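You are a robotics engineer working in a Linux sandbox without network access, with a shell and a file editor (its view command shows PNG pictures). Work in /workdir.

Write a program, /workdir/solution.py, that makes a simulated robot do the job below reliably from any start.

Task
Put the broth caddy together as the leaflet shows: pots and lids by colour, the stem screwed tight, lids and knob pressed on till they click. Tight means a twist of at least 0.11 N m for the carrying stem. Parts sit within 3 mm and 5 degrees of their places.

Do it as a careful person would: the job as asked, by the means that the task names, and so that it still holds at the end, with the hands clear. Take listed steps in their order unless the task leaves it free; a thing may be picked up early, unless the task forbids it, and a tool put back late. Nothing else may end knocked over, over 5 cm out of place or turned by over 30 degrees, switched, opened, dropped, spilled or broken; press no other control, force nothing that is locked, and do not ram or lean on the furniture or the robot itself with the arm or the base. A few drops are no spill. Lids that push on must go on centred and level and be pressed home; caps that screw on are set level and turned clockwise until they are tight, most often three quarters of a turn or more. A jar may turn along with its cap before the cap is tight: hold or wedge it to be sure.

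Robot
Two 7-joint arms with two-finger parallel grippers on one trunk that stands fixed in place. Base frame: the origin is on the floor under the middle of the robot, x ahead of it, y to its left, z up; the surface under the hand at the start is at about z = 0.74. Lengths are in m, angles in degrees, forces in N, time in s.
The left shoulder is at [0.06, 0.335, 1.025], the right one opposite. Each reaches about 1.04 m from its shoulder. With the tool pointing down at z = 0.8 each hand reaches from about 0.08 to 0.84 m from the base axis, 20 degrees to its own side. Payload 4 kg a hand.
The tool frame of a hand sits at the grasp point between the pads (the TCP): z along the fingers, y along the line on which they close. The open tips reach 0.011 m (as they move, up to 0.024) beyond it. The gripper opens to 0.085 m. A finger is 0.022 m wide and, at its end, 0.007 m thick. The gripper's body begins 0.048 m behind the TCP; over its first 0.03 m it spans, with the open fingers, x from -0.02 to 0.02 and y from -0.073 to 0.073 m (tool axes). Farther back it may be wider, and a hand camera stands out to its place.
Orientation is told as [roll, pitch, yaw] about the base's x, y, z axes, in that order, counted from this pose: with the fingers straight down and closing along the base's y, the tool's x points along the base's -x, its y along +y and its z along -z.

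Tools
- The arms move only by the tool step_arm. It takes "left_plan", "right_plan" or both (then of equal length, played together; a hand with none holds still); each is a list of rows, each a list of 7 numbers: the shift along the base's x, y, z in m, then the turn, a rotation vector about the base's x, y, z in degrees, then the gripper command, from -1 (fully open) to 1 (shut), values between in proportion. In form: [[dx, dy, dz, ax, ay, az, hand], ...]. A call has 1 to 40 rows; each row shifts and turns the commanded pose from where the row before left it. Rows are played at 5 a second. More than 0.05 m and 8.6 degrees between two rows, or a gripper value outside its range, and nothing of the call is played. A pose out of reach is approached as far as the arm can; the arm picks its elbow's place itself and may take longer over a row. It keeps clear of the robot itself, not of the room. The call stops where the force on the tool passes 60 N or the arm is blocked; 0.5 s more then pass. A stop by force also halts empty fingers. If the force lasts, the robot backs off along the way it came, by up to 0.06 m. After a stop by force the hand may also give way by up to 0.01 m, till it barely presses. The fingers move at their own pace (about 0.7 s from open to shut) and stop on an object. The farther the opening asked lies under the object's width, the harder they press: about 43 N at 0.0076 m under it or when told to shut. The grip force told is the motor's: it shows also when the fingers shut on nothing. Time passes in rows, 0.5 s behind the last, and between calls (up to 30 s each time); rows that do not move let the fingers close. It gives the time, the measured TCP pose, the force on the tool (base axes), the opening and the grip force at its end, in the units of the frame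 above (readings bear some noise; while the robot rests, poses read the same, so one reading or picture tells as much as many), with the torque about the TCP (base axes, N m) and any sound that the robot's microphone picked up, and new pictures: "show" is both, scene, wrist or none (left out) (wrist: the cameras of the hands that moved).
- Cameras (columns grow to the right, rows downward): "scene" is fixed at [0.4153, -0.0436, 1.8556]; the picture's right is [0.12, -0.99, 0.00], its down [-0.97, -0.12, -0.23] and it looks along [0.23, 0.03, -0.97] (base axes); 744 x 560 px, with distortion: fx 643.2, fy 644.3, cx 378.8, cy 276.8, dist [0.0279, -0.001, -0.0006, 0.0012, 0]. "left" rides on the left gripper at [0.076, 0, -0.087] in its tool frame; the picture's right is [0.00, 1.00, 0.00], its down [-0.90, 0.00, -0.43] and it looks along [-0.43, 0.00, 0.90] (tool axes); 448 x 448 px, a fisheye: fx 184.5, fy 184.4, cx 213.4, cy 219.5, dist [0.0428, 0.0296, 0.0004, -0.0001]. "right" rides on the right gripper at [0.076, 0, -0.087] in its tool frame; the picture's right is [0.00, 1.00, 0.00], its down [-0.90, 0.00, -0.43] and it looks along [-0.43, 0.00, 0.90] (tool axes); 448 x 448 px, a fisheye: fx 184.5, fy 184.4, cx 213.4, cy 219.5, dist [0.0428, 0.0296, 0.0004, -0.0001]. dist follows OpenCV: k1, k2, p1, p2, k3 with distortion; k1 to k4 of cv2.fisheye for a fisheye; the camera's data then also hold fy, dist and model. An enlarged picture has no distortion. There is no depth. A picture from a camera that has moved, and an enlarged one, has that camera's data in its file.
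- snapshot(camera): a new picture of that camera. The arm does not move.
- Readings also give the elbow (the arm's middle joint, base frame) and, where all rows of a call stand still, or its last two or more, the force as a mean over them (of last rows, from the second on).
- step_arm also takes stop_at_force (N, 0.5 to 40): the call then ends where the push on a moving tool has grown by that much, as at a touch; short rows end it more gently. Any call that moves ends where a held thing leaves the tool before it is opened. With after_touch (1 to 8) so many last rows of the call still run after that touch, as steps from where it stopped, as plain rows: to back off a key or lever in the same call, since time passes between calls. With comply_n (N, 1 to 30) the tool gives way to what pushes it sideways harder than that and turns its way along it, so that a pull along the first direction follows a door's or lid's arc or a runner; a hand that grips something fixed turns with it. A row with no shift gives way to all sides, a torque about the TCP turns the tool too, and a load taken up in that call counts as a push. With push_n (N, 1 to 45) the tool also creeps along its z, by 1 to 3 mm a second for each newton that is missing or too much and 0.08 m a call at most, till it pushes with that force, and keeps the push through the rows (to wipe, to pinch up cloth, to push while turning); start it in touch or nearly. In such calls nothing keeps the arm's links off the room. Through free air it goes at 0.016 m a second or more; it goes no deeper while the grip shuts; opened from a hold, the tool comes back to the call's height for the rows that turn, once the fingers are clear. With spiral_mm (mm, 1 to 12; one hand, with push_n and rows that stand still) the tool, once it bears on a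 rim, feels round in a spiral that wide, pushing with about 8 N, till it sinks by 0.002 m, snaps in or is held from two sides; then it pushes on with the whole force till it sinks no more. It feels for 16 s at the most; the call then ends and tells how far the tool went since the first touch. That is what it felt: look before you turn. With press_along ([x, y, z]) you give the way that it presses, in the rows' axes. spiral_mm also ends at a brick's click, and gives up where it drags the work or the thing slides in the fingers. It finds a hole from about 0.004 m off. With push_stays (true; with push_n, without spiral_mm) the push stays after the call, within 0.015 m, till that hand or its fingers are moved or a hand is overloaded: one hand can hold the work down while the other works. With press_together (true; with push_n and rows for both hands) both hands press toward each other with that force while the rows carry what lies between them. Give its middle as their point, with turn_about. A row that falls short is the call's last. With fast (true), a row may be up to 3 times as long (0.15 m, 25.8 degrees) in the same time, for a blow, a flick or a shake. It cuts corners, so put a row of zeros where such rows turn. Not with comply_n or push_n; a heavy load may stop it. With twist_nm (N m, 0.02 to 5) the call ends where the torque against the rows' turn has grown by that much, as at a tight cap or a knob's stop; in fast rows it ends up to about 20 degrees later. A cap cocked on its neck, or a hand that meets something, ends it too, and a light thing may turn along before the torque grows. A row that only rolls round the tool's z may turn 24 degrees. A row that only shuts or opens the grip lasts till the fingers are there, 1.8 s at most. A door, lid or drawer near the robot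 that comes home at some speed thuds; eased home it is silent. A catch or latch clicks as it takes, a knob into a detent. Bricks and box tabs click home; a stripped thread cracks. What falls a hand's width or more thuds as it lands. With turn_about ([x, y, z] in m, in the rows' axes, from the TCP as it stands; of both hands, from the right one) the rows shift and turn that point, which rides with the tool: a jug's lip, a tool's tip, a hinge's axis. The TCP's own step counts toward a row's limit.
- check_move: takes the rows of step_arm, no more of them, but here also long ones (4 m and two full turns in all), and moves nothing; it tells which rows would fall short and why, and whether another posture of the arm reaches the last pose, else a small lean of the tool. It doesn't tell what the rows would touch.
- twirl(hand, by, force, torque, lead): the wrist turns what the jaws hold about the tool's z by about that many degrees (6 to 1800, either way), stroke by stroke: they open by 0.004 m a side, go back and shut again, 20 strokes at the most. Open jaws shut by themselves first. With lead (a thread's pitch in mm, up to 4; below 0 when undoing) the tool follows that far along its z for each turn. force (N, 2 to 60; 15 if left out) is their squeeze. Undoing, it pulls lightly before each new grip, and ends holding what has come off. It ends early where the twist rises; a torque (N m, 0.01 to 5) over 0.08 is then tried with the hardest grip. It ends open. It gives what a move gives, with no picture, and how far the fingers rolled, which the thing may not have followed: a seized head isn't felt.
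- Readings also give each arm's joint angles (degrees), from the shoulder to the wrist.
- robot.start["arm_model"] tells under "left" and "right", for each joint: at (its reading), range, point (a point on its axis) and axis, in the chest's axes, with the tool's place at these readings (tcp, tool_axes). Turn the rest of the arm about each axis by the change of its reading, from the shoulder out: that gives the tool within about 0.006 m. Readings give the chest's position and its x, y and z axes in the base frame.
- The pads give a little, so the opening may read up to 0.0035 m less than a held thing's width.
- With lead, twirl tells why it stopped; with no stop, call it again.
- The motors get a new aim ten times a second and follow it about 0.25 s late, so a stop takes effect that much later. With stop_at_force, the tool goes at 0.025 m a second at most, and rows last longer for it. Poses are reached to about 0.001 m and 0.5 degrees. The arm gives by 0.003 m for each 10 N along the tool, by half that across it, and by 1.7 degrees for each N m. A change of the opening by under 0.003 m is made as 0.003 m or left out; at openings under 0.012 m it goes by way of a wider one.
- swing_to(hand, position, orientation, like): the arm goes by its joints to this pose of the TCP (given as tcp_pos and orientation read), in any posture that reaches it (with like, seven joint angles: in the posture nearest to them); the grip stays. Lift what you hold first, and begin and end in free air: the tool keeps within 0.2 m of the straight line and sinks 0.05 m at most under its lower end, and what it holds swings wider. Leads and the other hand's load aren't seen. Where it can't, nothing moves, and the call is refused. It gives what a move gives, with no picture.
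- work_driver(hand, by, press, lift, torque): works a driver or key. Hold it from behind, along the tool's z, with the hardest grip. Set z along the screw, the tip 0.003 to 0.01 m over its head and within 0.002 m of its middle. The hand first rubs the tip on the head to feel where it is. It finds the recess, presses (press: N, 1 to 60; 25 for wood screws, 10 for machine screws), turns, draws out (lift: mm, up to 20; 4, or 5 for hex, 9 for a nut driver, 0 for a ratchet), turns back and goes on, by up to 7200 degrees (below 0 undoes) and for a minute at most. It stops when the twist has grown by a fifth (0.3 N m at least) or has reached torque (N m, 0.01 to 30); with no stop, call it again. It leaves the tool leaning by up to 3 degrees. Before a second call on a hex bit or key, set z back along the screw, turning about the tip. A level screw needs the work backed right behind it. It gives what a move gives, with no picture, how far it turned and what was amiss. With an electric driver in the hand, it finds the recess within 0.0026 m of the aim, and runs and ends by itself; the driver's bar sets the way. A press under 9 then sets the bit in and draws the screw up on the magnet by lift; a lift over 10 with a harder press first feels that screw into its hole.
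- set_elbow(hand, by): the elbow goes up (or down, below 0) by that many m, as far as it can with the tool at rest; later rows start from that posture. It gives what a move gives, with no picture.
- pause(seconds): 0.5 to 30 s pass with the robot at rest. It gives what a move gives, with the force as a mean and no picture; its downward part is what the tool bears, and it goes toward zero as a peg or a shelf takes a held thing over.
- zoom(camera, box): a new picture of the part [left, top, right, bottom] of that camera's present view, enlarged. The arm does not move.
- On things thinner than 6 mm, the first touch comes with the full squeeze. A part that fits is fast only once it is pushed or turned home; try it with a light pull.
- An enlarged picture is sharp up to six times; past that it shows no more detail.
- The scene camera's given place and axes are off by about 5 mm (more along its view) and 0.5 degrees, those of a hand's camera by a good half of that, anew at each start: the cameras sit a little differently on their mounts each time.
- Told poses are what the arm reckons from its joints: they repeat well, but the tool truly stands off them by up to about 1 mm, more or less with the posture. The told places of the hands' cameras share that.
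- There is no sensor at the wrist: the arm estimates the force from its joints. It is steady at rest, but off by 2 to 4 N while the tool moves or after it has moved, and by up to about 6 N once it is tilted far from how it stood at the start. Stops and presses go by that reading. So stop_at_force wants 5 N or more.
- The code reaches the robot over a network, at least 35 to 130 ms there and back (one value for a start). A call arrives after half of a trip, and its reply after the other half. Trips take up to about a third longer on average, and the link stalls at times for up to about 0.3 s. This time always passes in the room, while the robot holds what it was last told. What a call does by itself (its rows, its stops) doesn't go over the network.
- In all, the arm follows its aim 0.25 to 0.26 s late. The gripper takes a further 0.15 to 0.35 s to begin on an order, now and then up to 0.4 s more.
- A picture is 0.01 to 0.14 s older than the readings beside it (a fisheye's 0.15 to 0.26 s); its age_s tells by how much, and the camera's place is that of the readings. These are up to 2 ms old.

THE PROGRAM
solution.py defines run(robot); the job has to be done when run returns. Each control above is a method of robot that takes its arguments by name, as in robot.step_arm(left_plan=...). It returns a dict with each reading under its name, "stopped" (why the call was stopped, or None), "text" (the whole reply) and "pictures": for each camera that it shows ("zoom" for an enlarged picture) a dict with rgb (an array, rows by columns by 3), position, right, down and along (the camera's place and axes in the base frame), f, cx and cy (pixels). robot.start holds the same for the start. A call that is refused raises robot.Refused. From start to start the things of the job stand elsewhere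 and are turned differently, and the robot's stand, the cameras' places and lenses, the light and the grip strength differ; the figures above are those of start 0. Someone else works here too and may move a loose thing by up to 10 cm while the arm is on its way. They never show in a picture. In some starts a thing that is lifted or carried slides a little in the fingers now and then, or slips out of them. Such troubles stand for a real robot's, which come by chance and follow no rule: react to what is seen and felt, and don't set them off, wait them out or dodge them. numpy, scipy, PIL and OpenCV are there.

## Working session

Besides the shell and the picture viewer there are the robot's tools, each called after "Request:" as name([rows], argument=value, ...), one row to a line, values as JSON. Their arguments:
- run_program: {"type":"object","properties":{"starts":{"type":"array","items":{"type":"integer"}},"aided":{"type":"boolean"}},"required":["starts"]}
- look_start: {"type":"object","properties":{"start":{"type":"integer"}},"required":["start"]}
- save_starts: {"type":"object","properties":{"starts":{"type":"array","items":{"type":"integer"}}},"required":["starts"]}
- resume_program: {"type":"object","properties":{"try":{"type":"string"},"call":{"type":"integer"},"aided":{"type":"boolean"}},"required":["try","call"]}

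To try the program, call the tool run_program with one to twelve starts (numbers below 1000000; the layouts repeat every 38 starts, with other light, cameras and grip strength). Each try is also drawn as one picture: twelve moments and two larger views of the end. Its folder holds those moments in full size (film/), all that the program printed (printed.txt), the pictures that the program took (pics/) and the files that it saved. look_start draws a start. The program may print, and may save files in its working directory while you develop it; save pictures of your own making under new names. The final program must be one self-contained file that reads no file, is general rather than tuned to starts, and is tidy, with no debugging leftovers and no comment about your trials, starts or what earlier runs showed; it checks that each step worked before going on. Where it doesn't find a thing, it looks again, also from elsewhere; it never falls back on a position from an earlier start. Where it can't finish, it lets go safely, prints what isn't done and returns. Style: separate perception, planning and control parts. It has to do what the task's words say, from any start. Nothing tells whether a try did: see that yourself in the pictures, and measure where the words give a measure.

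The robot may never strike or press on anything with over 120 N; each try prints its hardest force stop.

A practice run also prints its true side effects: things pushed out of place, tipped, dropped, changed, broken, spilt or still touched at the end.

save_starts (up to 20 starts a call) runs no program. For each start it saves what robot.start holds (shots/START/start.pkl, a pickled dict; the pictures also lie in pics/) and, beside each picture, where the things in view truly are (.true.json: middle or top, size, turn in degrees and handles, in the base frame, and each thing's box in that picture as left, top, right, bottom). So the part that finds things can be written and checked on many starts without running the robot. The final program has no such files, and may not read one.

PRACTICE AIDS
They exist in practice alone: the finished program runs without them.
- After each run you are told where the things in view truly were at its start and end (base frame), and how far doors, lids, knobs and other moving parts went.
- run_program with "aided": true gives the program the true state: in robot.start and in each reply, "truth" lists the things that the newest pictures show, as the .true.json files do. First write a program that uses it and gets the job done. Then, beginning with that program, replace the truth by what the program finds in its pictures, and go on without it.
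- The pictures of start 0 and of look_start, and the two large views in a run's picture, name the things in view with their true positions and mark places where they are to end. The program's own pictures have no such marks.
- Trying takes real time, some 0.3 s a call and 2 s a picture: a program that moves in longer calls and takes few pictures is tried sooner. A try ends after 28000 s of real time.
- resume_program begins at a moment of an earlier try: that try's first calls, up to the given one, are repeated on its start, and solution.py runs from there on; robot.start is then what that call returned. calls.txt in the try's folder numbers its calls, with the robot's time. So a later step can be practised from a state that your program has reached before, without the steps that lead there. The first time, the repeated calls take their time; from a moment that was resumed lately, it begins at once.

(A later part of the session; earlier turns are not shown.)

```bash
cd /workdir && cat src/60_control.py src/70_job.py
```

```text
# ======================================================================================
# Control
# ======================================================================================

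ROW_SHIFT, ROW_TURN, ROWS_IN_A_CALL = 0.045, 8.4, 40
TOUCH, BUMP = 7, 12  # newtons: an intended touch, and something in the way


def thinned(poses):
    """Leaves out as many of the closely spaced poses as the limits of a row allow."""
    kept = [poses[0]]
    for pose, following in zip(poses[1:], poses[2:]):
        distance, turning = kept[-1].apart(following)
        if distance > ROW_SHIFT or turning > ROW_TURN:
            kept.append(pose)
    return kept + [poses[-1]]


class Arms:
    """Moves the two arms and keeps their latest readings."""

    def __init__(self, robot):
        self.robot = robot
        self.readings = dict(robot.start)
        self.openings = {hand: OPEN for hand in SIDES}
        self.loads = {hand: None for hand in SIDES}
        self.clicks = 0

    def tool(self, hand):
        turned = Rotation.from_euler("xyz", self.readings[f"{hand}_orientation"], degrees=True)
        return Pose(self.readings[f"{hand}_tcp_pos"], turned.as_matrix() @ TOOL_DOWN)

    def width(self, hand):
        return self.readings[f"{hand}_width"]

    def joints(self, hand):
        return self.readings[f"{hand}_joint angles"]

    def call(self, control, **arguments):
        try:
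            reply = getattr(self.robot, control)(**arguments)
        except self.robot.Refused as refusal:
            raise Setback(f"the robot refused: {refusal}") from refusal
        self.readings.update(reply)
        sounds = " ".join(line for line in reply["text"].splitlines() if line.startswith("heard"))
        self.clicks += "snap" in sounds or "click" in sounds
        return reply

    def play(self, hand, poses, **guards):
        """Takes the tool through the poses, a row for each; gives why it stopped early, if so."""
        fingers = 1 - 2 * self.openings[hand] / OPEN
        rows = [np.r_[b.p - a.p, np.degrees(turn_of(b.R @ a.R.T)), fingers].tolist()
                for a, b in zip(poses, poses[1:])]
        stopped = None
        for first in range(0, len(rows), ROWS_IN_A_CALL):
            plan = {f"{hand}_plan": rows[first:first + ROWS_IN_A_CALL]}
            stopped = self.call("step_arm", **plan, **guards)["stopped"]
            load = self.loads[hand]
            if load and self.width(hand) < load.width / 2:
                self.loads[hand] = None
                load.part.last_place = (load.part.last_place + 3 * self.tool(hand).p) / 4
                raise Setback("it slipped out of the fingers")
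            if stopped:
                break
        return stopped

    def follow(self, hand, legs):
        """Moves through free air, with a moment's rest after each leg so that no corner is cut."""
        legs = [thinned(leg) + leg[-1:] for leg in legs if len(leg) > 2 or leg is legs[-1]]
        stopped = self.play(hand, [self.tool(hand)] + [pose for leg in legs for pose in leg[1:]])
        if stopped or norm(self.readings[f"{hand}_ft_force"]) > 1.3 * BUMP:
            self.play(hand, sweep(hand, self.tool(hand), self.tool(hand).raised(0.05)))
            raise Setback("the hand met something on its way")

    def move(self, hand, goal, tolerance=0.003):
        """Goes straight to the goal through free air, and corrects what is left over."""
        end = within_reach(hand, goal)
        for _ in range(3):
            distance, turning = self.tool(hand).apart(end)
            if distance < tolerance and turning < 500 * tolerance:
                return
            self.follow(hand, [sweep(hand, self.tool(hand), goal)])
        distance, turning = self.tool(hand).apart(end)
        if distance > 0.006 or turning > 4:
            raise Setback("the arm can't get there")

    def swing(self, hand, goal, joints):
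        """Goes to the goal by the joints, into a posture like this one, if there is a way."""
        turned = Rotation.from_matrix(goal.R @ TOOL_DOWN).as_euler("xyz", degrees=True)
        with contextlib.suppress(Setback):
            self.call("swing_to", hand=hand, position=goal.p.tolist(),
                      orientation=turned.tolist(), like=list(joints))

    def line_up(self, hand, goal):
        """Brings the tool exactly over the goal, at its present height."""
        for _ in range(3):
            above = Pose([*goal.p[:2], self.tool(hand).p[2]], goal.R)
            distance, turning = self.tool(hand).apart(above)
            if distance > 0.00035 or turning > 0.7:
                self.follow(hand, [sweep(hand, self.tool(hand), above)])

    def feel(self, hand, goal, force):
        """Goes slowly straight to the goal; true if it met this force on the way."""
        poses = sweep(hand, self.tool(hand), goal)
        return bool(self.play(hand, poses + poses[-1:], stop_at_force=force))

    def press(self, hand, force, rows=4, **options):
        """Pushes straight down with this force, which stays on until the next move or press."""
        standing = [self.tool(hand)] * (rows + 1)
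        self.play(hand, standing, push_n=force, press_along=[0, 0, -1], **options)

    def ease(self, hand):
        self.press(hand, 1)

    def fingers(self, hand, opening):
        self.openings[hand] = opening
        self.play(hand, [self.tool(hand)] * 2)

    def twirl(self, hand, degrees, **options):
        """Turns what is between the fingers; gives why that stopped early, or an empty text."""
        reply = self.call("twirl", hand=hand, by=degrees, **options)
        self.openings[hand] = self.width(hand)
        return reply["stopped"] or ""


# ======================================================================================
# The job
# ======================================================================================

GOES_PER_PART = 14
CLICK_FORCES = (14, 24, 32, 40)
THREAD_PITCH_MM = 1.25
TIGHT_NM = 0.2
LOOKOUTS = ((0.62, 0.30), (0.64, 0.48), (0.62, 0.10), (0.44, 0.12), (0.44, 0.38))


def other(hand):
    return "left" if hand == "right" else "right"


def nearer_hand(spot):
    return "left" if spot[1] > -0.03 else "right"


class Job:
    """The steps of the leaflet, each checked, and what to do when one goes wrong."""

    def __init__(self, robot):
        self.scene = Scene()
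        self.arms = Arms(robot)
        self.eyes = Eyes(robot, self.arms, self.scene)
        self.planner = Planner(self.scene)
        self.surveyed = set()

    # ---- getting about

    def travel(self, hand, goal):
        """Takes the hand to a pose by a route above everything on the table."""
        arms = self.arms
        goal = within_reach(hand, goal)
        distance, turning = arms.tool(hand).apart(goal)
        if distance > 0.003 or turning > 1.5:
            arms.follow(hand, self.planner.route(hand, arms.tool(hand), goal, arms.loads[hand]))
        arms.move(hand, goal)

    def park(self, hand):
        if norm(self.arms.tool(hand).p - parking(hand).p) > 0.02:
            self.travel(hand, parking(hand))

    def untwist(self):
        """Lifts an arm that is wound the wrong way round and swings it to its parking place."""
        arms = self.arms
        for hand in SIDES:
            tool, aside = arms.tool(hand), parking(hand)
            if is_twisted(hand, tool, arms.joints(hand)):
                arms.follow(hand, [sweep(hand, tool, tool.raised(max(aside.p[2] - tool.p[2], 0)))])
                arms.swing(hand, aside, PARKED_JOINTS)

    def look_from(self, hand, spot, height=0.96, yaw=90):
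        self.park(other(hand))
        self.travel(hand, looking_at(hand, spot, height, yaw * SIDES[hand]))

    # ---- finding things

    def find_caddy(self, hand):
        """Looks for the caddy from one place after another."""
        side = SIDES[hand]
        for x, y in ((0.60, 0.0), (0.68, 0.04), (0.52, 0.04), (0.60, 0.14), (0.60, -0.10)):
            self.look_from(hand, (x, y * side))
            if self.eyes.find_caddy(hand):
                return
        raise Setback("the caddy is not to be seen")

    def calibrate(self, hand):
        """Finds how the hand's camera sits on its mount, from three sides of the caddy."""
        for _ in range(3):
            self.find_caddy(hand)
            sightings = []
            for yaw in (30, 120, 210):
                self.look_from(hand, self.scene.caddy.p, 0.90, yaw)
                sightings.append(self.eyes.sight_caddy(hand))
            if all(sightings):
                mount, caddy, misfit = solve_mount(sightings)
                if misfit < 6:
                    self.eyes.mounts[hand], self.scene.caddy = mount, caddy
                    return
        raise Setback("the caddy doesn't look the same from all sides")

    def find_parts(self, hand, parts, spots):
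        """Looks from above each spot in turn until all of these parts are found."""
        for spot in spots:
            missing = [part for part in parts if part.pose is None]
            if missing:
                self.look_from(hand, spot)
                self.eyes.find_parts(hand, missing)

    def survey(self):
        """Once for each hand: calibrates its camera and finds the parts on its side."""
        scene = self.scene
        stem, pots, lids, knob = scene.steps
        for hand, parts in (("left", stem + pots), ("right", lids + knob)):
            if hand not in self.surveyed:
                self.calibrate(hand)
                self.find_parts(hand, parts, [(x, y * SIDES[hand]) for x, y in LOOKOUTS[:3]])
                scene.back_wall = scene.cloud()[:, 0].max()
                self.surveyed.add(hand)

    def find_again(self, part):
        """Looks for a part where it was last, then all over the table."""
        part.astray = True
        last = part.last_place if part.last_place is not None else self.scene.caddy.p
        lookouts = [(x, y * side) for x, y in LOOKOUTS for side in SIDES.values()]
        for spot in [last[:2]] + sorted(lookouts, key=lambda spot: norm(spot - last[:2])):
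            hand = nearer_hand(spot)
            self.find_parts(hand, [part], [spot])
            if part.pose is not None:
                knocked = self.eyes.recheck_near(hand, last, but=part)
                for neighbour in knocked:
                    neighbour.astray = True
                self.find_parts(hand, knocked, [spot])
                return
        part.mirages = []
        part.goes += GOES_PER_PART // 4
        raise Setback("it is not to be seen")

    # ---- picking up and putting down

    def approach(self, part):
        """Plans a transfer and brings the hand over the part, until plan and last look agree."""
        arms = self.arms
        looked = None
        for _ in range(5):
            transfer = self.planner.transfer(part, {hand: arms.tool(hand) for hand in SIDES})
            if transfer is None:
                return None
            hand, hover = transfer.hand, transfer.pick.backed(STANDOFF)
            distance, turning = arms.tool(hand).apart(hover)
            self.park(other(hand))
            arms.openings[hand] = transfer.grasp.opening
            if looked == hand and distance < 0.04 and turning < 35:
                return transfer
            self.travel(hand, hover)
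            if not self.eyes.track_part(hand, part, part.pose.p):
                raise Setback("it is no longer where it was")
            looked = hand
        raise Setback("it doesn't keep its place")

    def pick_up(self, transfer):
        """Feels its way down round the part, checks the grip by its width, and lifts."""
        arms, hand, grasp, pick = self.arms, transfer.hand, transfer.grasp, transfer.pick
        part = grasp.part
        self.travel(hand, pick.backed(STANDOFF - 0.015))
        touched = arms.feel(hand, pick, TOUCH + 2)
        short = pick.to_local(arms.tool(hand).p) @ -UP
        if short > 0.007:
            arms.move(hand, pick.backed(STANDOFF))
            raise Setback("the fingers met something on their way down")
        arms.move(hand, pick.backed(short + 0.002) if touched or short > 0.002 else pick, 0.0015)
        arms.fingers(hand, SHUT)
        if abs(arms.width(hand) - grasp.width) > 0.003:
            if arms.width(hand) < 0.003 and part.astray:
                part.mirages.append(part.pose.p)
            self.let_go(hand, grasp)
            raise Setback("the fingers did not close on it as planned")
        arms.loads[hand], part.pose, part.mirages = grasp, None, []
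        arms.move(hand, pick.raised(0.04), 0.01)

    def let_go(self, hand, grasp):
        """Opens the fingers in two stages, so that a part that rolls comes to rest between them."""
        arms = self.arms
        arms.loads[hand] = None
        width = max(grasp.width, arms.width(hand))
        for room in (0.004, 0.012):
            arms.fingers(hand, min(OPEN, width + room))
        arms.move(hand, arms.tool(hand).backed(STANDOFF), 0.01)

    def put_down(self, hand):
        """Sets what the hand holds on the free strip of the table."""
        arms, grasp = self.arms, self.arms.loads[hand]
        self.travel(hand, self.planner.putting_down(hand, grasp)[0].raised(0.06))
        self.eyes.measure_load(hand)
        tool, goal = self.planner.putting_down(hand, grasp)
        self.travel(hand, tool.raised(0.06))
        arms.feel(hand, tool.raised(-0.01), TOUCH)
        grasp.part.pose, grasp.part.last_place, grasp.part.astray = goal, goal.p, False
        self.let_go(hand, grasp)
        self.eyes.track_part(hand, grasp.part, goal.p)

    def nudge(self, part):
        """Pushes a part that no grasp fits a little way with the shut finger tips."""
        arms, hand = self.arms, nearer_hand(part.pose.p)
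        self.look_from(hand, part.pose.p)
        if not self.eyes.track_part(hand, part, part.pose.p):
            raise Setback("it is no longer where it was")
        beside, way = self.planner.nudging(part, hand, arms.tool(hand))
        arms.openings[hand] = SHUT
        self.travel(hand, beside.backed(STANDOFF))
        if not arms.feel(hand, beside, TOUCH):
            arms.feel(hand, beside.shifted(0.045 * way), TOUCH)
        part.pose = None
        arms.move(hand, arms.tool(hand).backed(STANDOFF), 0.01)

    # ---- putting in

    def carry_to_seat(self, transfer):
        """Brings the held part above its seat; gives the tool pose that has it home."""
        arms, eyes, scene = self.arms, self.eyes, self.scene
        hand, grasp, part = transfer.hand, transfer.grasp, transfer.grasp.part
        home = transfer.place
        for _ in range(3):
            before = scene.seat(part)
            self.travel(hand, home.raised(max(0.125 - part.kind.seat_height, 0.045)))
            if not eyes.track_caddy(hand):
                self.find_caddy(hand)
            home = self.planner.seating(hand, grasp, scene.seat(part), home)
            if norm(scene.seat(part).p - before.p) < 0.01:
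                break
        for _ in range(3):
            self.travel(hand, home.raised(part.kind.way_in + 0.04))
            seat = eyes.measure_seat(hand, part)
            if not eyes.measure_load(hand):
                raise Setback("it can't be made out between the fingers")
            home = self.planner.seating(hand, grasp, seat, arms.tool(hand))
            if arms.tool(hand).apart(home)[1] < 12:
                return home
        raise Setback("it keeps shifting in the fingers")

    def lower_in(self, hand, home, kind):
        """Lowers the part into its place by feel."""
        arms, way_in, enough = self.arms, kind.way_in, kind.play
        arms.move(hand, home.raised(way_in + 0.018))
        arms.move(hand, home.raised(way_in + 0.007))
        arms.line_up(hand, home)
        arms.feel(hand, arms.tool(hand).raised(home.p[2] - 0.004 - arms.tool(hand).p[2]), TOUCH)
        if arms.tool(hand).p[2] > home.p[2] + enough:
            arms.press(hand, 10, spiral_mm=3)
            arms.ease(hand)
        if arms.tool(hand).p[2] > home.p[2] + enough:
            arms.move(hand, home.raised(way_in + 0.02))
            raise Setback("it did not go in")

    def press_until_click(self, hand, heard):
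        """Presses harder and harder until there are more clicks than `heard`; true if so."""
        arms = self.arms
        for force in CLICK_FORCES:
            if arms.clicks == heard:
                arms.press(hand, force)
        arms.ease(hand)
        return arms.clicks > heard

    def screw_tight(self, hand, home):
        """Turns the stem home while the other hand keeps the caddy from turning along."""
        arms, holder = self.arms, other(hand)
        brace = self.planner.bracing(holder, home)
        arms.openings[holder] = SHUT
        self.travel(holder, brace.backed(0.2))
        try:
            arms.move(holder, brace.raised(0.015))
            if not arms.feel(holder, brace.raised(-0.02), TOUCH):
                raise Setback("the other hand did not meet the caddy")
            arms.press(holder, 20, push_stays=True)
            for _ in range(5):
                stopped = arms.twirl(hand, 720, force=20, torque=TIGHT_NM, lead=THREAD_PITCH_MM)
                if "torque" in stopped:
                    arms.loads[hand], self.scene.stem.on_caddy = None, True
                    return
                yaw = arms.tool(hand).lean_and_yaw()[1]
                arms.move(hand, Pose.of_tool(home.p + 0.002 * UP, yaw), 0.001)
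            arms.twirl(hand, -1800, force=20, lead=-THREAD_PITCH_MM)
            arms.fingers(hand, SHUT)
            raise Setback("it does not get tight")
        finally:
            arms.move(holder, brace.raised(0.02), 0.01)
            arms.move(holder, brace.backed(0.2), 0.01)
            self.park(holder)

    def put_in(self, transfer):
        """Seats the held part, screws or presses it home, lets go and looks at the result."""
        arms, hand, grasp = self.arms, transfer.hand, transfer.grasp
        part, heard = grasp.part, arms.clicks
        home = self.carry_to_seat(transfer)
        self.lower_in(hand, home, part.kind)
        if part.shape is STEM:
            self.screw_tight(hand, home)
        elif part.shape is not POT and not self.press_until_click(hand, heard):
            arms.move(hand, home.raised(part.kind.way_in + 0.02))
            raise Setback("it did not click")
        self.let_go(hand, grasp)
        part.on_caddy = True
        part.done = self.eyes.is_home(hand, part)

    def confirm(self, part):
        """Looks from three sides whether a part is home; if it isn't, it has to be found again."""
        hand = nearer_hand(self.scene.caddy.p)
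        for yaw in (60, 150, 105):
            self.look_from(hand, self.scene.caddy.p, 0.95, yaw)
            if not self.eyes.track_caddy(hand):
                self.find_caddy(hand)
            if self.eyes.is_home(hand, part):
                part.done = True
                return
        part.on_caddy, part.last_place = False, self.scene.seat(part).p
        raise Setback("it does not show in its place")

    def pull_caddy(self, distance):
        """Draws the caddy toward the robot with the finger tips in its nearest hole."""
        arms, hand = self.arms, self.planner.screwing_hand()
        self.park(other(hand))
        inside = self.planner.pulling(hand, arms.tool(hand))
        arms.openings[hand] = SHUT
        self.travel(hand, inside.raised(0.04))
        if not arms.feel(hand, inside, BUMP):
            arms.feel(hand, inside.shifted([-distance - 0.02, 0, 0]), BUMP)
        arms.move(hand, arms.tool(hand).shifted([0.004, 0, 0.05]), 0.01)
        self.find_caddy(hand)

    # ---- the whole

    def advance(self, part):
        """One go at a part: to its place, or to where it can be taken better."""
        if part.on_caddy:
            self.confirm(part)
            return
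        if part.shape is STEM and self.planner.caddy_pull() > 0:
            self.pull_caddy(self.planner.caddy_pull())
            return
        if part.pose is None:
            self.find_again(part)
        transfer = self.approach(part)
        if transfer is None:
            self.nudge(part)
            return
        self.pick_up(transfer)
        if transfer.goal is None:
            self.put_in(transfer)
        else:
            self.put_down(transfer.hand)

    def empty_hands(self):
        for hand in SIDES:
            if self.arms.loads[hand]:
                self.put_down(hand)

    def assemble(self):
        """Works through the parts in order, until all are home or one has used up its goes."""
        while (part := self.scene.next_part()) and part.goes < GOES_PER_PART:
            part.goes += 1
            try:
                self.empty_hands()
                self.untwist()
                self.survey()
                self.advance(part)
            except Setback as setback:
                part.setbacks += 1
                print(f"{part.name}: {setback}")

    def run(self):
        self.assemble()
        for clear_up in (self.empty_hands, lambda: self.park("left"), lambda: self.park("right")):
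            try:
                clear_up()
            except Setback as setback:
                print(f"While clearing the hands: {setback}")
        left_over = [part.name for part in self.scene.parts if not part.done]
        print(f"Not done: {', '.join(left_over)}" if left_over else "The caddy is put together.")


def run(robot):
    Job(robot).run()
```

```bash
cd /workdir && cat build.py dev/tail.py ed.py summ.py
```

```text
"""build.py [final | dev [RUNDIR CALL]]"""
import os,sys,glob,pickle,zlib,base64
src=''.join(open(f).read() for f in sorted(glob.glob('/workdir/src/*.py'))).rstrip('\n')+'\n'
if sys.argv[1]=='dev':
    res=None
    if len(sys.argv)>2:
        ck=pickle.load(open(f'/workdir/runs/{sys.argv[2]}/log.pkl','rb'))['ckpt']; n=int(sys.argv[3])
        res=(n,base64.b64encode(zlib.compress(pickle.dumps(ck[n]))).decode())
    src+=f"\n_RESUME={res!r}\n_ONLY=None\n_DROP={os.environ.get('DROP','None')}\n"+open('/workdir/dev/tail.py').read()
compile(src,'solution.py','exec')
open('/workdir/solution.py','w').write(src); print(len(src.splitlines()),'lines')


# ---------------------------------------------------------------- development wrapper
import pickle as _pk, time as _time, traceback as _tb, builtins as _bi, base64 as _b64, zlib as _zl
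np.set_printoptions(precision=4, suppress=True, linewidth=200)
_D = dict(n=0, t=0.0, truth={}, views=[], depth=0, label='', cpu=0.0)
_LOG = open('log.txt', 'w')
_KNOWN = ('time_s', 'left_', 'right_', 'chest', 'left joints', 'right joints', 'taken', 'truth')
def _log(*a):
    _LOG.write(f"{_D['n']:4d} {_D['t']:6.1f} " + ' ' * _D['depth'] + ' '.join(str(x) for x in a) + '\n'); _LOG.flush()
def print(*a):
    _log('PRINT', *a)
    if a[0].startswith(('Not done', 'The caddy')): _bi.print(*a)
def _tname(p):
    return {'pot': f'{p.colour} broth pot', 'lid': f'{p.colour} pot lid', 'stem': 'carrying stem', 'knob': 'carrying knob'}[p.kind.name]
def _err(name, pose, dz=0.0):
    if pose is None: return 'None' + (f" TRUE {_D['truth'][name]['centre']}" if name in _D['truth'] else '')
    s = f"{pose.p} tilt {pose.tilt:.1f}@{azimuth(pose.axis):.0f}"
    t = _D['truth'].get(name)
    if t: s += f" ERR {np.round((pose.p - t['centre'] - dz * UP) * 1000, 1)} truetilt {t['tilt']} yaw {t['yaw']}"
    return s
def _maybe_drop(k):
    """Test rig: opens the fingers once for each part somewhere on its way to the caddy."""
    h = 'left' if 'left_plan' in k else 'right'; rows = k[h + '_plan']; job = _D['job']; load = job.arms.loads[h]
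    if not load or _D['label'] != 'put_in' or len(k) > 1 or len(rows) < 9 or load.part.name in _D.setdefault('dropped', set()): return
    rng = _D.setdefault('rng', np.random.default_rng(int(job.scene.caddy.p[0] * 1e6)))
    _D['dropped'].add(load.part.name)
    if rng.random() > _DROP['share']: return
    cut = int(round(rng.uniform(*_DROP['span']) * len(rows)))
    head, tail = rows[:cut], [list(r) for r in (rows[cut:] + [[0.0] * 7] * 9)[:8]]
    if rng.random() < _DROP['tilt']:
        way = heading(rng.uniform(0, 360)) * 8.0; n = int(rng.integers(3, 7))
        head = head + [[0, 0, 0.005, *way, 1.0]] * n
    for i, r in enumerate(tail):
        r[6] = 1 - 2 * min(OPEN, load.width + 0.02) / OPEN if i < 3 else 1.0
        if i > 3 or r[2] < 0: r[:6] = [0.0] * 6
    k[h + '_plan'] = [[float(x) for x in r] for r in head + tail]
    _log('DROP', load.part.name, cut, 'of', len(rows), 'tilted' if len(head) > cut else '')
class _Spy:
    def __init__(self, robot):
        self._r = robot; self.Refused = robot.Refused; self.start = robot.start
    def __getattr__(self, name):
        def f(**k):
            if _DROP and name == 'step_arm': _maybe_drop(k)
            try: r = getattr(self._r, name)(**k)
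            except self._r.Refused as e:
                _log('REFUSED', name, e); raise
            _D['n'] += 1; _D['t'] = r.get('time_s', _D['t'])
            tr = r.get('truth')
            if tr:
                for t in (tr['things'] if isinstance(tr, dict) else tr): _D['truth'][t['name']] = t
            if name in ('snapshot', 'zoom'): return r
            h = k.get('hand') or ('left' if 'left_plan' in k else 'right')
            rows = k.get(h + '_plan', [])
            opts = {a: b for a, b in k.items() if not a.endswith('_plan') and a not in ('hand', 'press_along')}
            if name == 'swing_to': _log('SWING joints', r[h + '_joint angles'])
            extra = [l for l in r['text'].splitlines() if l.strip() and not l.startswith(_KNOWN) and not l.startswith('stopped')]
            _log(f"  .{name[:5]} {h[0].upper()} {len(rows)}r {opts or ''} -> {np.array(r[h + '_tcp_pos'])} {r[h + '_orientation']} F{r[h + '_ft_force']} w{r[h + '_width']}",
                 f"STOP[{r['stopped']}]" if r['stopped'] else '', ' | '.join(extra)[:400])
            return r
        return f
def _trace(cls, name, before=None, after=None):
    old = getattr(cls, name)
    def new(self, *a, **k):
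        if before: _log('>', name, before(self, *a, **k))
        _D['depth'] += 1; label, _D['label'] = _D['label'], name; c = _time.process_time()
        try: r = old(self, *a, **k)
        except Setback as e:
            _D['depth'] -= 1; _log('! ', name, e); raise
        finally: _D['label'] = label
        _D['depth'] -= 1
        if after: _log('<', name, after(self, r, *a, **k), f'cpu {_time.process_time() - c:.1f}')
        return r
    setattr(cls, name, new)
_view = Eyes.view
def _view2(self, hand, picture):
    _D['views'].append(dict(n=_D['n'], hand=hand, label=_D['label'], png=cv2.imencode('.png', np.asarray(picture['rgb']))[1].tobytes(),
        pic={k: v for k, v in picture.items() if k != 'rgb'}, state={k: v for k, v in self.arms.readings.items() if k.startswith(('left_', 'right_'))},
        mount=(self.mounts[hand].p, self.mounts[hand].R), cast=self.casts[hand], truth=dict(_D['truth']), scene=_dump_scene(self.scene, self.arms)))
    return _view(self, hand, picture)
Eyes.view = _view2
def _pp(p): return None if p is None else (p.p, p.R)
def _dump_scene(sc, arms):
    return dict(caddy=_pp(sc.caddy), ring_of=dict(sc.ring_of), back_wall=sc.back_wall,
        parts={p.name: {k: (_pp(v) if isinstance(v, Pose) else v) for k, v in vars(p).items() if k not in ('kind', 'shape')} for p in sc.parts},
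        loads={h: l and (l.part.name, _pp(l.held), l.width) for h, l in arms.loads.items()})
_fit = fit_pose
def fit_pose(*a, **k):
    _D['fit'] = r = _fit(*a, **k); return r
def _keep(name):
    old = globals()[name]
    def new(*a, **k):
        r = old(*a, **k)
        if r is not None: _D['fit'] = r
        return r
    globals()[name] = new
_keep('search_part'); _keep('search_held')
def _fs(): f = _D.get('fit'); return f and f"sup {f.support:.2f} vis {f.visible:.2f}"
_trace(Eyes, 'find_caddy', None, lambda s, r, *a: f"{r} {_err('broth caddy', s.scene.caddy, .007)} {_fs()}")
_trace(Eyes, 'track_caddy', None, lambda s, r, *a: f"{r} {_err('broth caddy', s.scene.caddy, .007)} az {azimuth(s.scene.caddy.R[:, 0]):.1f} z {_D['fit'].pose.p[2]:.4f} {_fs()}")
_trace(Eyes, 'track_part', None, lambda s, r, h, p, spot, *a: f"{p.name} {_err(_tname(p), p.pose)} {_fs()}")
_trace(Eyes, 'find_parts', lambda s, h, ps: [p.name for p in ps], lambda s, r, h, ps: f"missing {[p.name for p in ps if p.pose is None]}")
_trace(Eyes, 'measure_load', None, lambda s, r, h: (lambda l: f"held {l.held.p} {l.held.axis} -> {_err(_tname(l.part), s.arms.tool(h) @ l.held)} {_fs()}")(s.arms.loads[h]))
_trace(Eyes, 'measure_seat', None, lambda s, r, h, p: f"{r.p} (nominal {s.scene.seat(p).p}) {_fs()}")
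_trace(Eyes, 'is_home', None, lambda s, r, h, p: f"{r} {p.name} {_err(_tname(p), _D['fit'].pose)} seat {s.scene.seat(p).p} {_fs()}")
_trace(Planner, 'transfer', None, lambda s, r, p, *a, **k: r and f"{p.name} {r.hand} held {r.grasp.held.p} slant {angle(r.grasp.held.axis, -UP):.0f} pick {r.pick.p} lean {180 - r.pick.tilt:.0f} yaw {r.pick.lean_and_yaw()[1]:.0f} place {r.place.p} lean {180 - r.place.tilt:.0f} yaw {r.place.lean_and_yaw()[1]:.0f} goal {r.goal and round(r.goal.tilt)} cost {r.cost:.1f}")
_trace(Job, 'calibrate', lambda s, h: h, lambda s, r, h: f"{s.eyes.mounts[h].p} {np.degrees(turn_of(s.eyes.mounts[h].R))} caddy {_err('broth caddy', s.scene.caddy, .007)}")
for _n in ('pick_up', 'put_down', 'put_in', 'lower_in', 'press_until_click', 'screw_tight', 'pull_caddy', 'find_again', 'let_go', 'approach', 'make_room', 'confirm', 'nudge'):
    if hasattr(Job, _n): _trace(Job, _n, lambda s, *a, **k: [x.p if isinstance(x, Pose) else x.name if isinstance(x, Part) else x for x in a if not isinstance(x, (Transfer, Grasp))])
_advance = Job.advance
def _advance2(self, part):
    e = self.eyes
    _D.setdefault('ckpt', {})[_D['n']] = dict(scene=_dump_scene(self.scene, self.arms), mounts={h: _pp(m) for h, m in e.mounts.items()}, casts=dict(e.casts),
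        lenses={h: dict(vars(l)) for h, l in e.lenses.items()}, brackets={h: _pp(b) for h, b in e.brackets.items()}, openings=dict(self.arms.openings))
    _log('==== advance', part.name)
    if _DROP and part.goes >= _DROP['goes']:
        _log('PRINT GIVEN UP', part.name, _D['truth'].get(_tname(part))); _bi.print('given up', part.name); part.done = True; return
    _advance(self, part)
Job.advance = _advance2
def _restore(job, c):
    sc, e = job.scene, job.eyes
    sc.caddy, sc.ring_of, sc.back_wall = Pose(*c['scene']['caddy']), c['scene']['ring_of'], c['scene']['back_wall']
    for p in sc.parts:
        for k, v in c['scene']['parts'][p.name].items(): setattr(p, k, Pose(*v) if isinstance(v, tuple) else v)
    e.mounts = {h: Pose(*m) for h, m in c['mounts'].items()}; e.casts = c['casts']; e.brackets = {h: Pose(*m) for h, m in c['brackets'].items()}
    for h, l in c['lenses'].items():
        e.lenses[h] = Lens.__new__(Lens); vars(e.lenses[h]).update(l)
    job.arms.openings = c['openings']; job.survey = lambda: None
def run(robot):
    try:
        job = _D['job'] = Job(_Spy(robot))
        if _RESUME:
            _D['n'] = _RESUME[0]; _restore(job, _pk.loads(_zl.decompress(_b64.b64decode(_RESUME[1]))))
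        if _ONLY: job.scene.steps = job.scene.steps[:_ONLY] if not _RESUME else job.scene.steps[:_ONLY]
        job.run()
    except Exception:
        _log(_tb.format_exc()); _bi.print(_tb.format_exc()[-700:])
    finally:
        _log('END cpu', _time.process_time())
        _pk.dump(dict(views=_D['views'], ckpt=_D.get('ckpt', {})), open('log.pkl', 'wb'))
def sub(p,a,b):
    p='/workdir/src/'+[f for f in __import__('os').listdir('/workdir/src') if f.startswith(str(p))][0]
    s=open(p).read(); assert s.count(a)==1,(p,a,s.count(a))
    open(p,'w').write(s.replace(a,b))
import sys,glob,re,collections
for d in sorted(glob.glob(f'/workdir/runs/{int(sys.argv[1]):03d}_start*'),key=lambda d:int(d.split('start')[1])):
    try: L=open(d+'/log.txt').read().splitlines()
    except Exception: print(d,'no log'); continue
    print('==',d.split('/')[-1], 'spirals',sum('spiral_mm' in l for l in L), 'snaps',[ (re.search(r"push_n': (\d+)",l) or [0,'feel'])[1] for l in L if 'heard: snap' in l], 'other sounds',[(l.split()[0],l.split('heard:')[1][:20]) for l in L if 'heard' in l and 'heard: snap' not in l])
    prev=None;k=0
    for l in L:
        if ' PRINT ' in l or 'Traceback' in l or 'REFUSED' in l or 'Error' in l:
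            m=l.split('PRINT')[-1][:110]
            if m!=prev: print('   ',l.split()[0],m)
            prev=m
```

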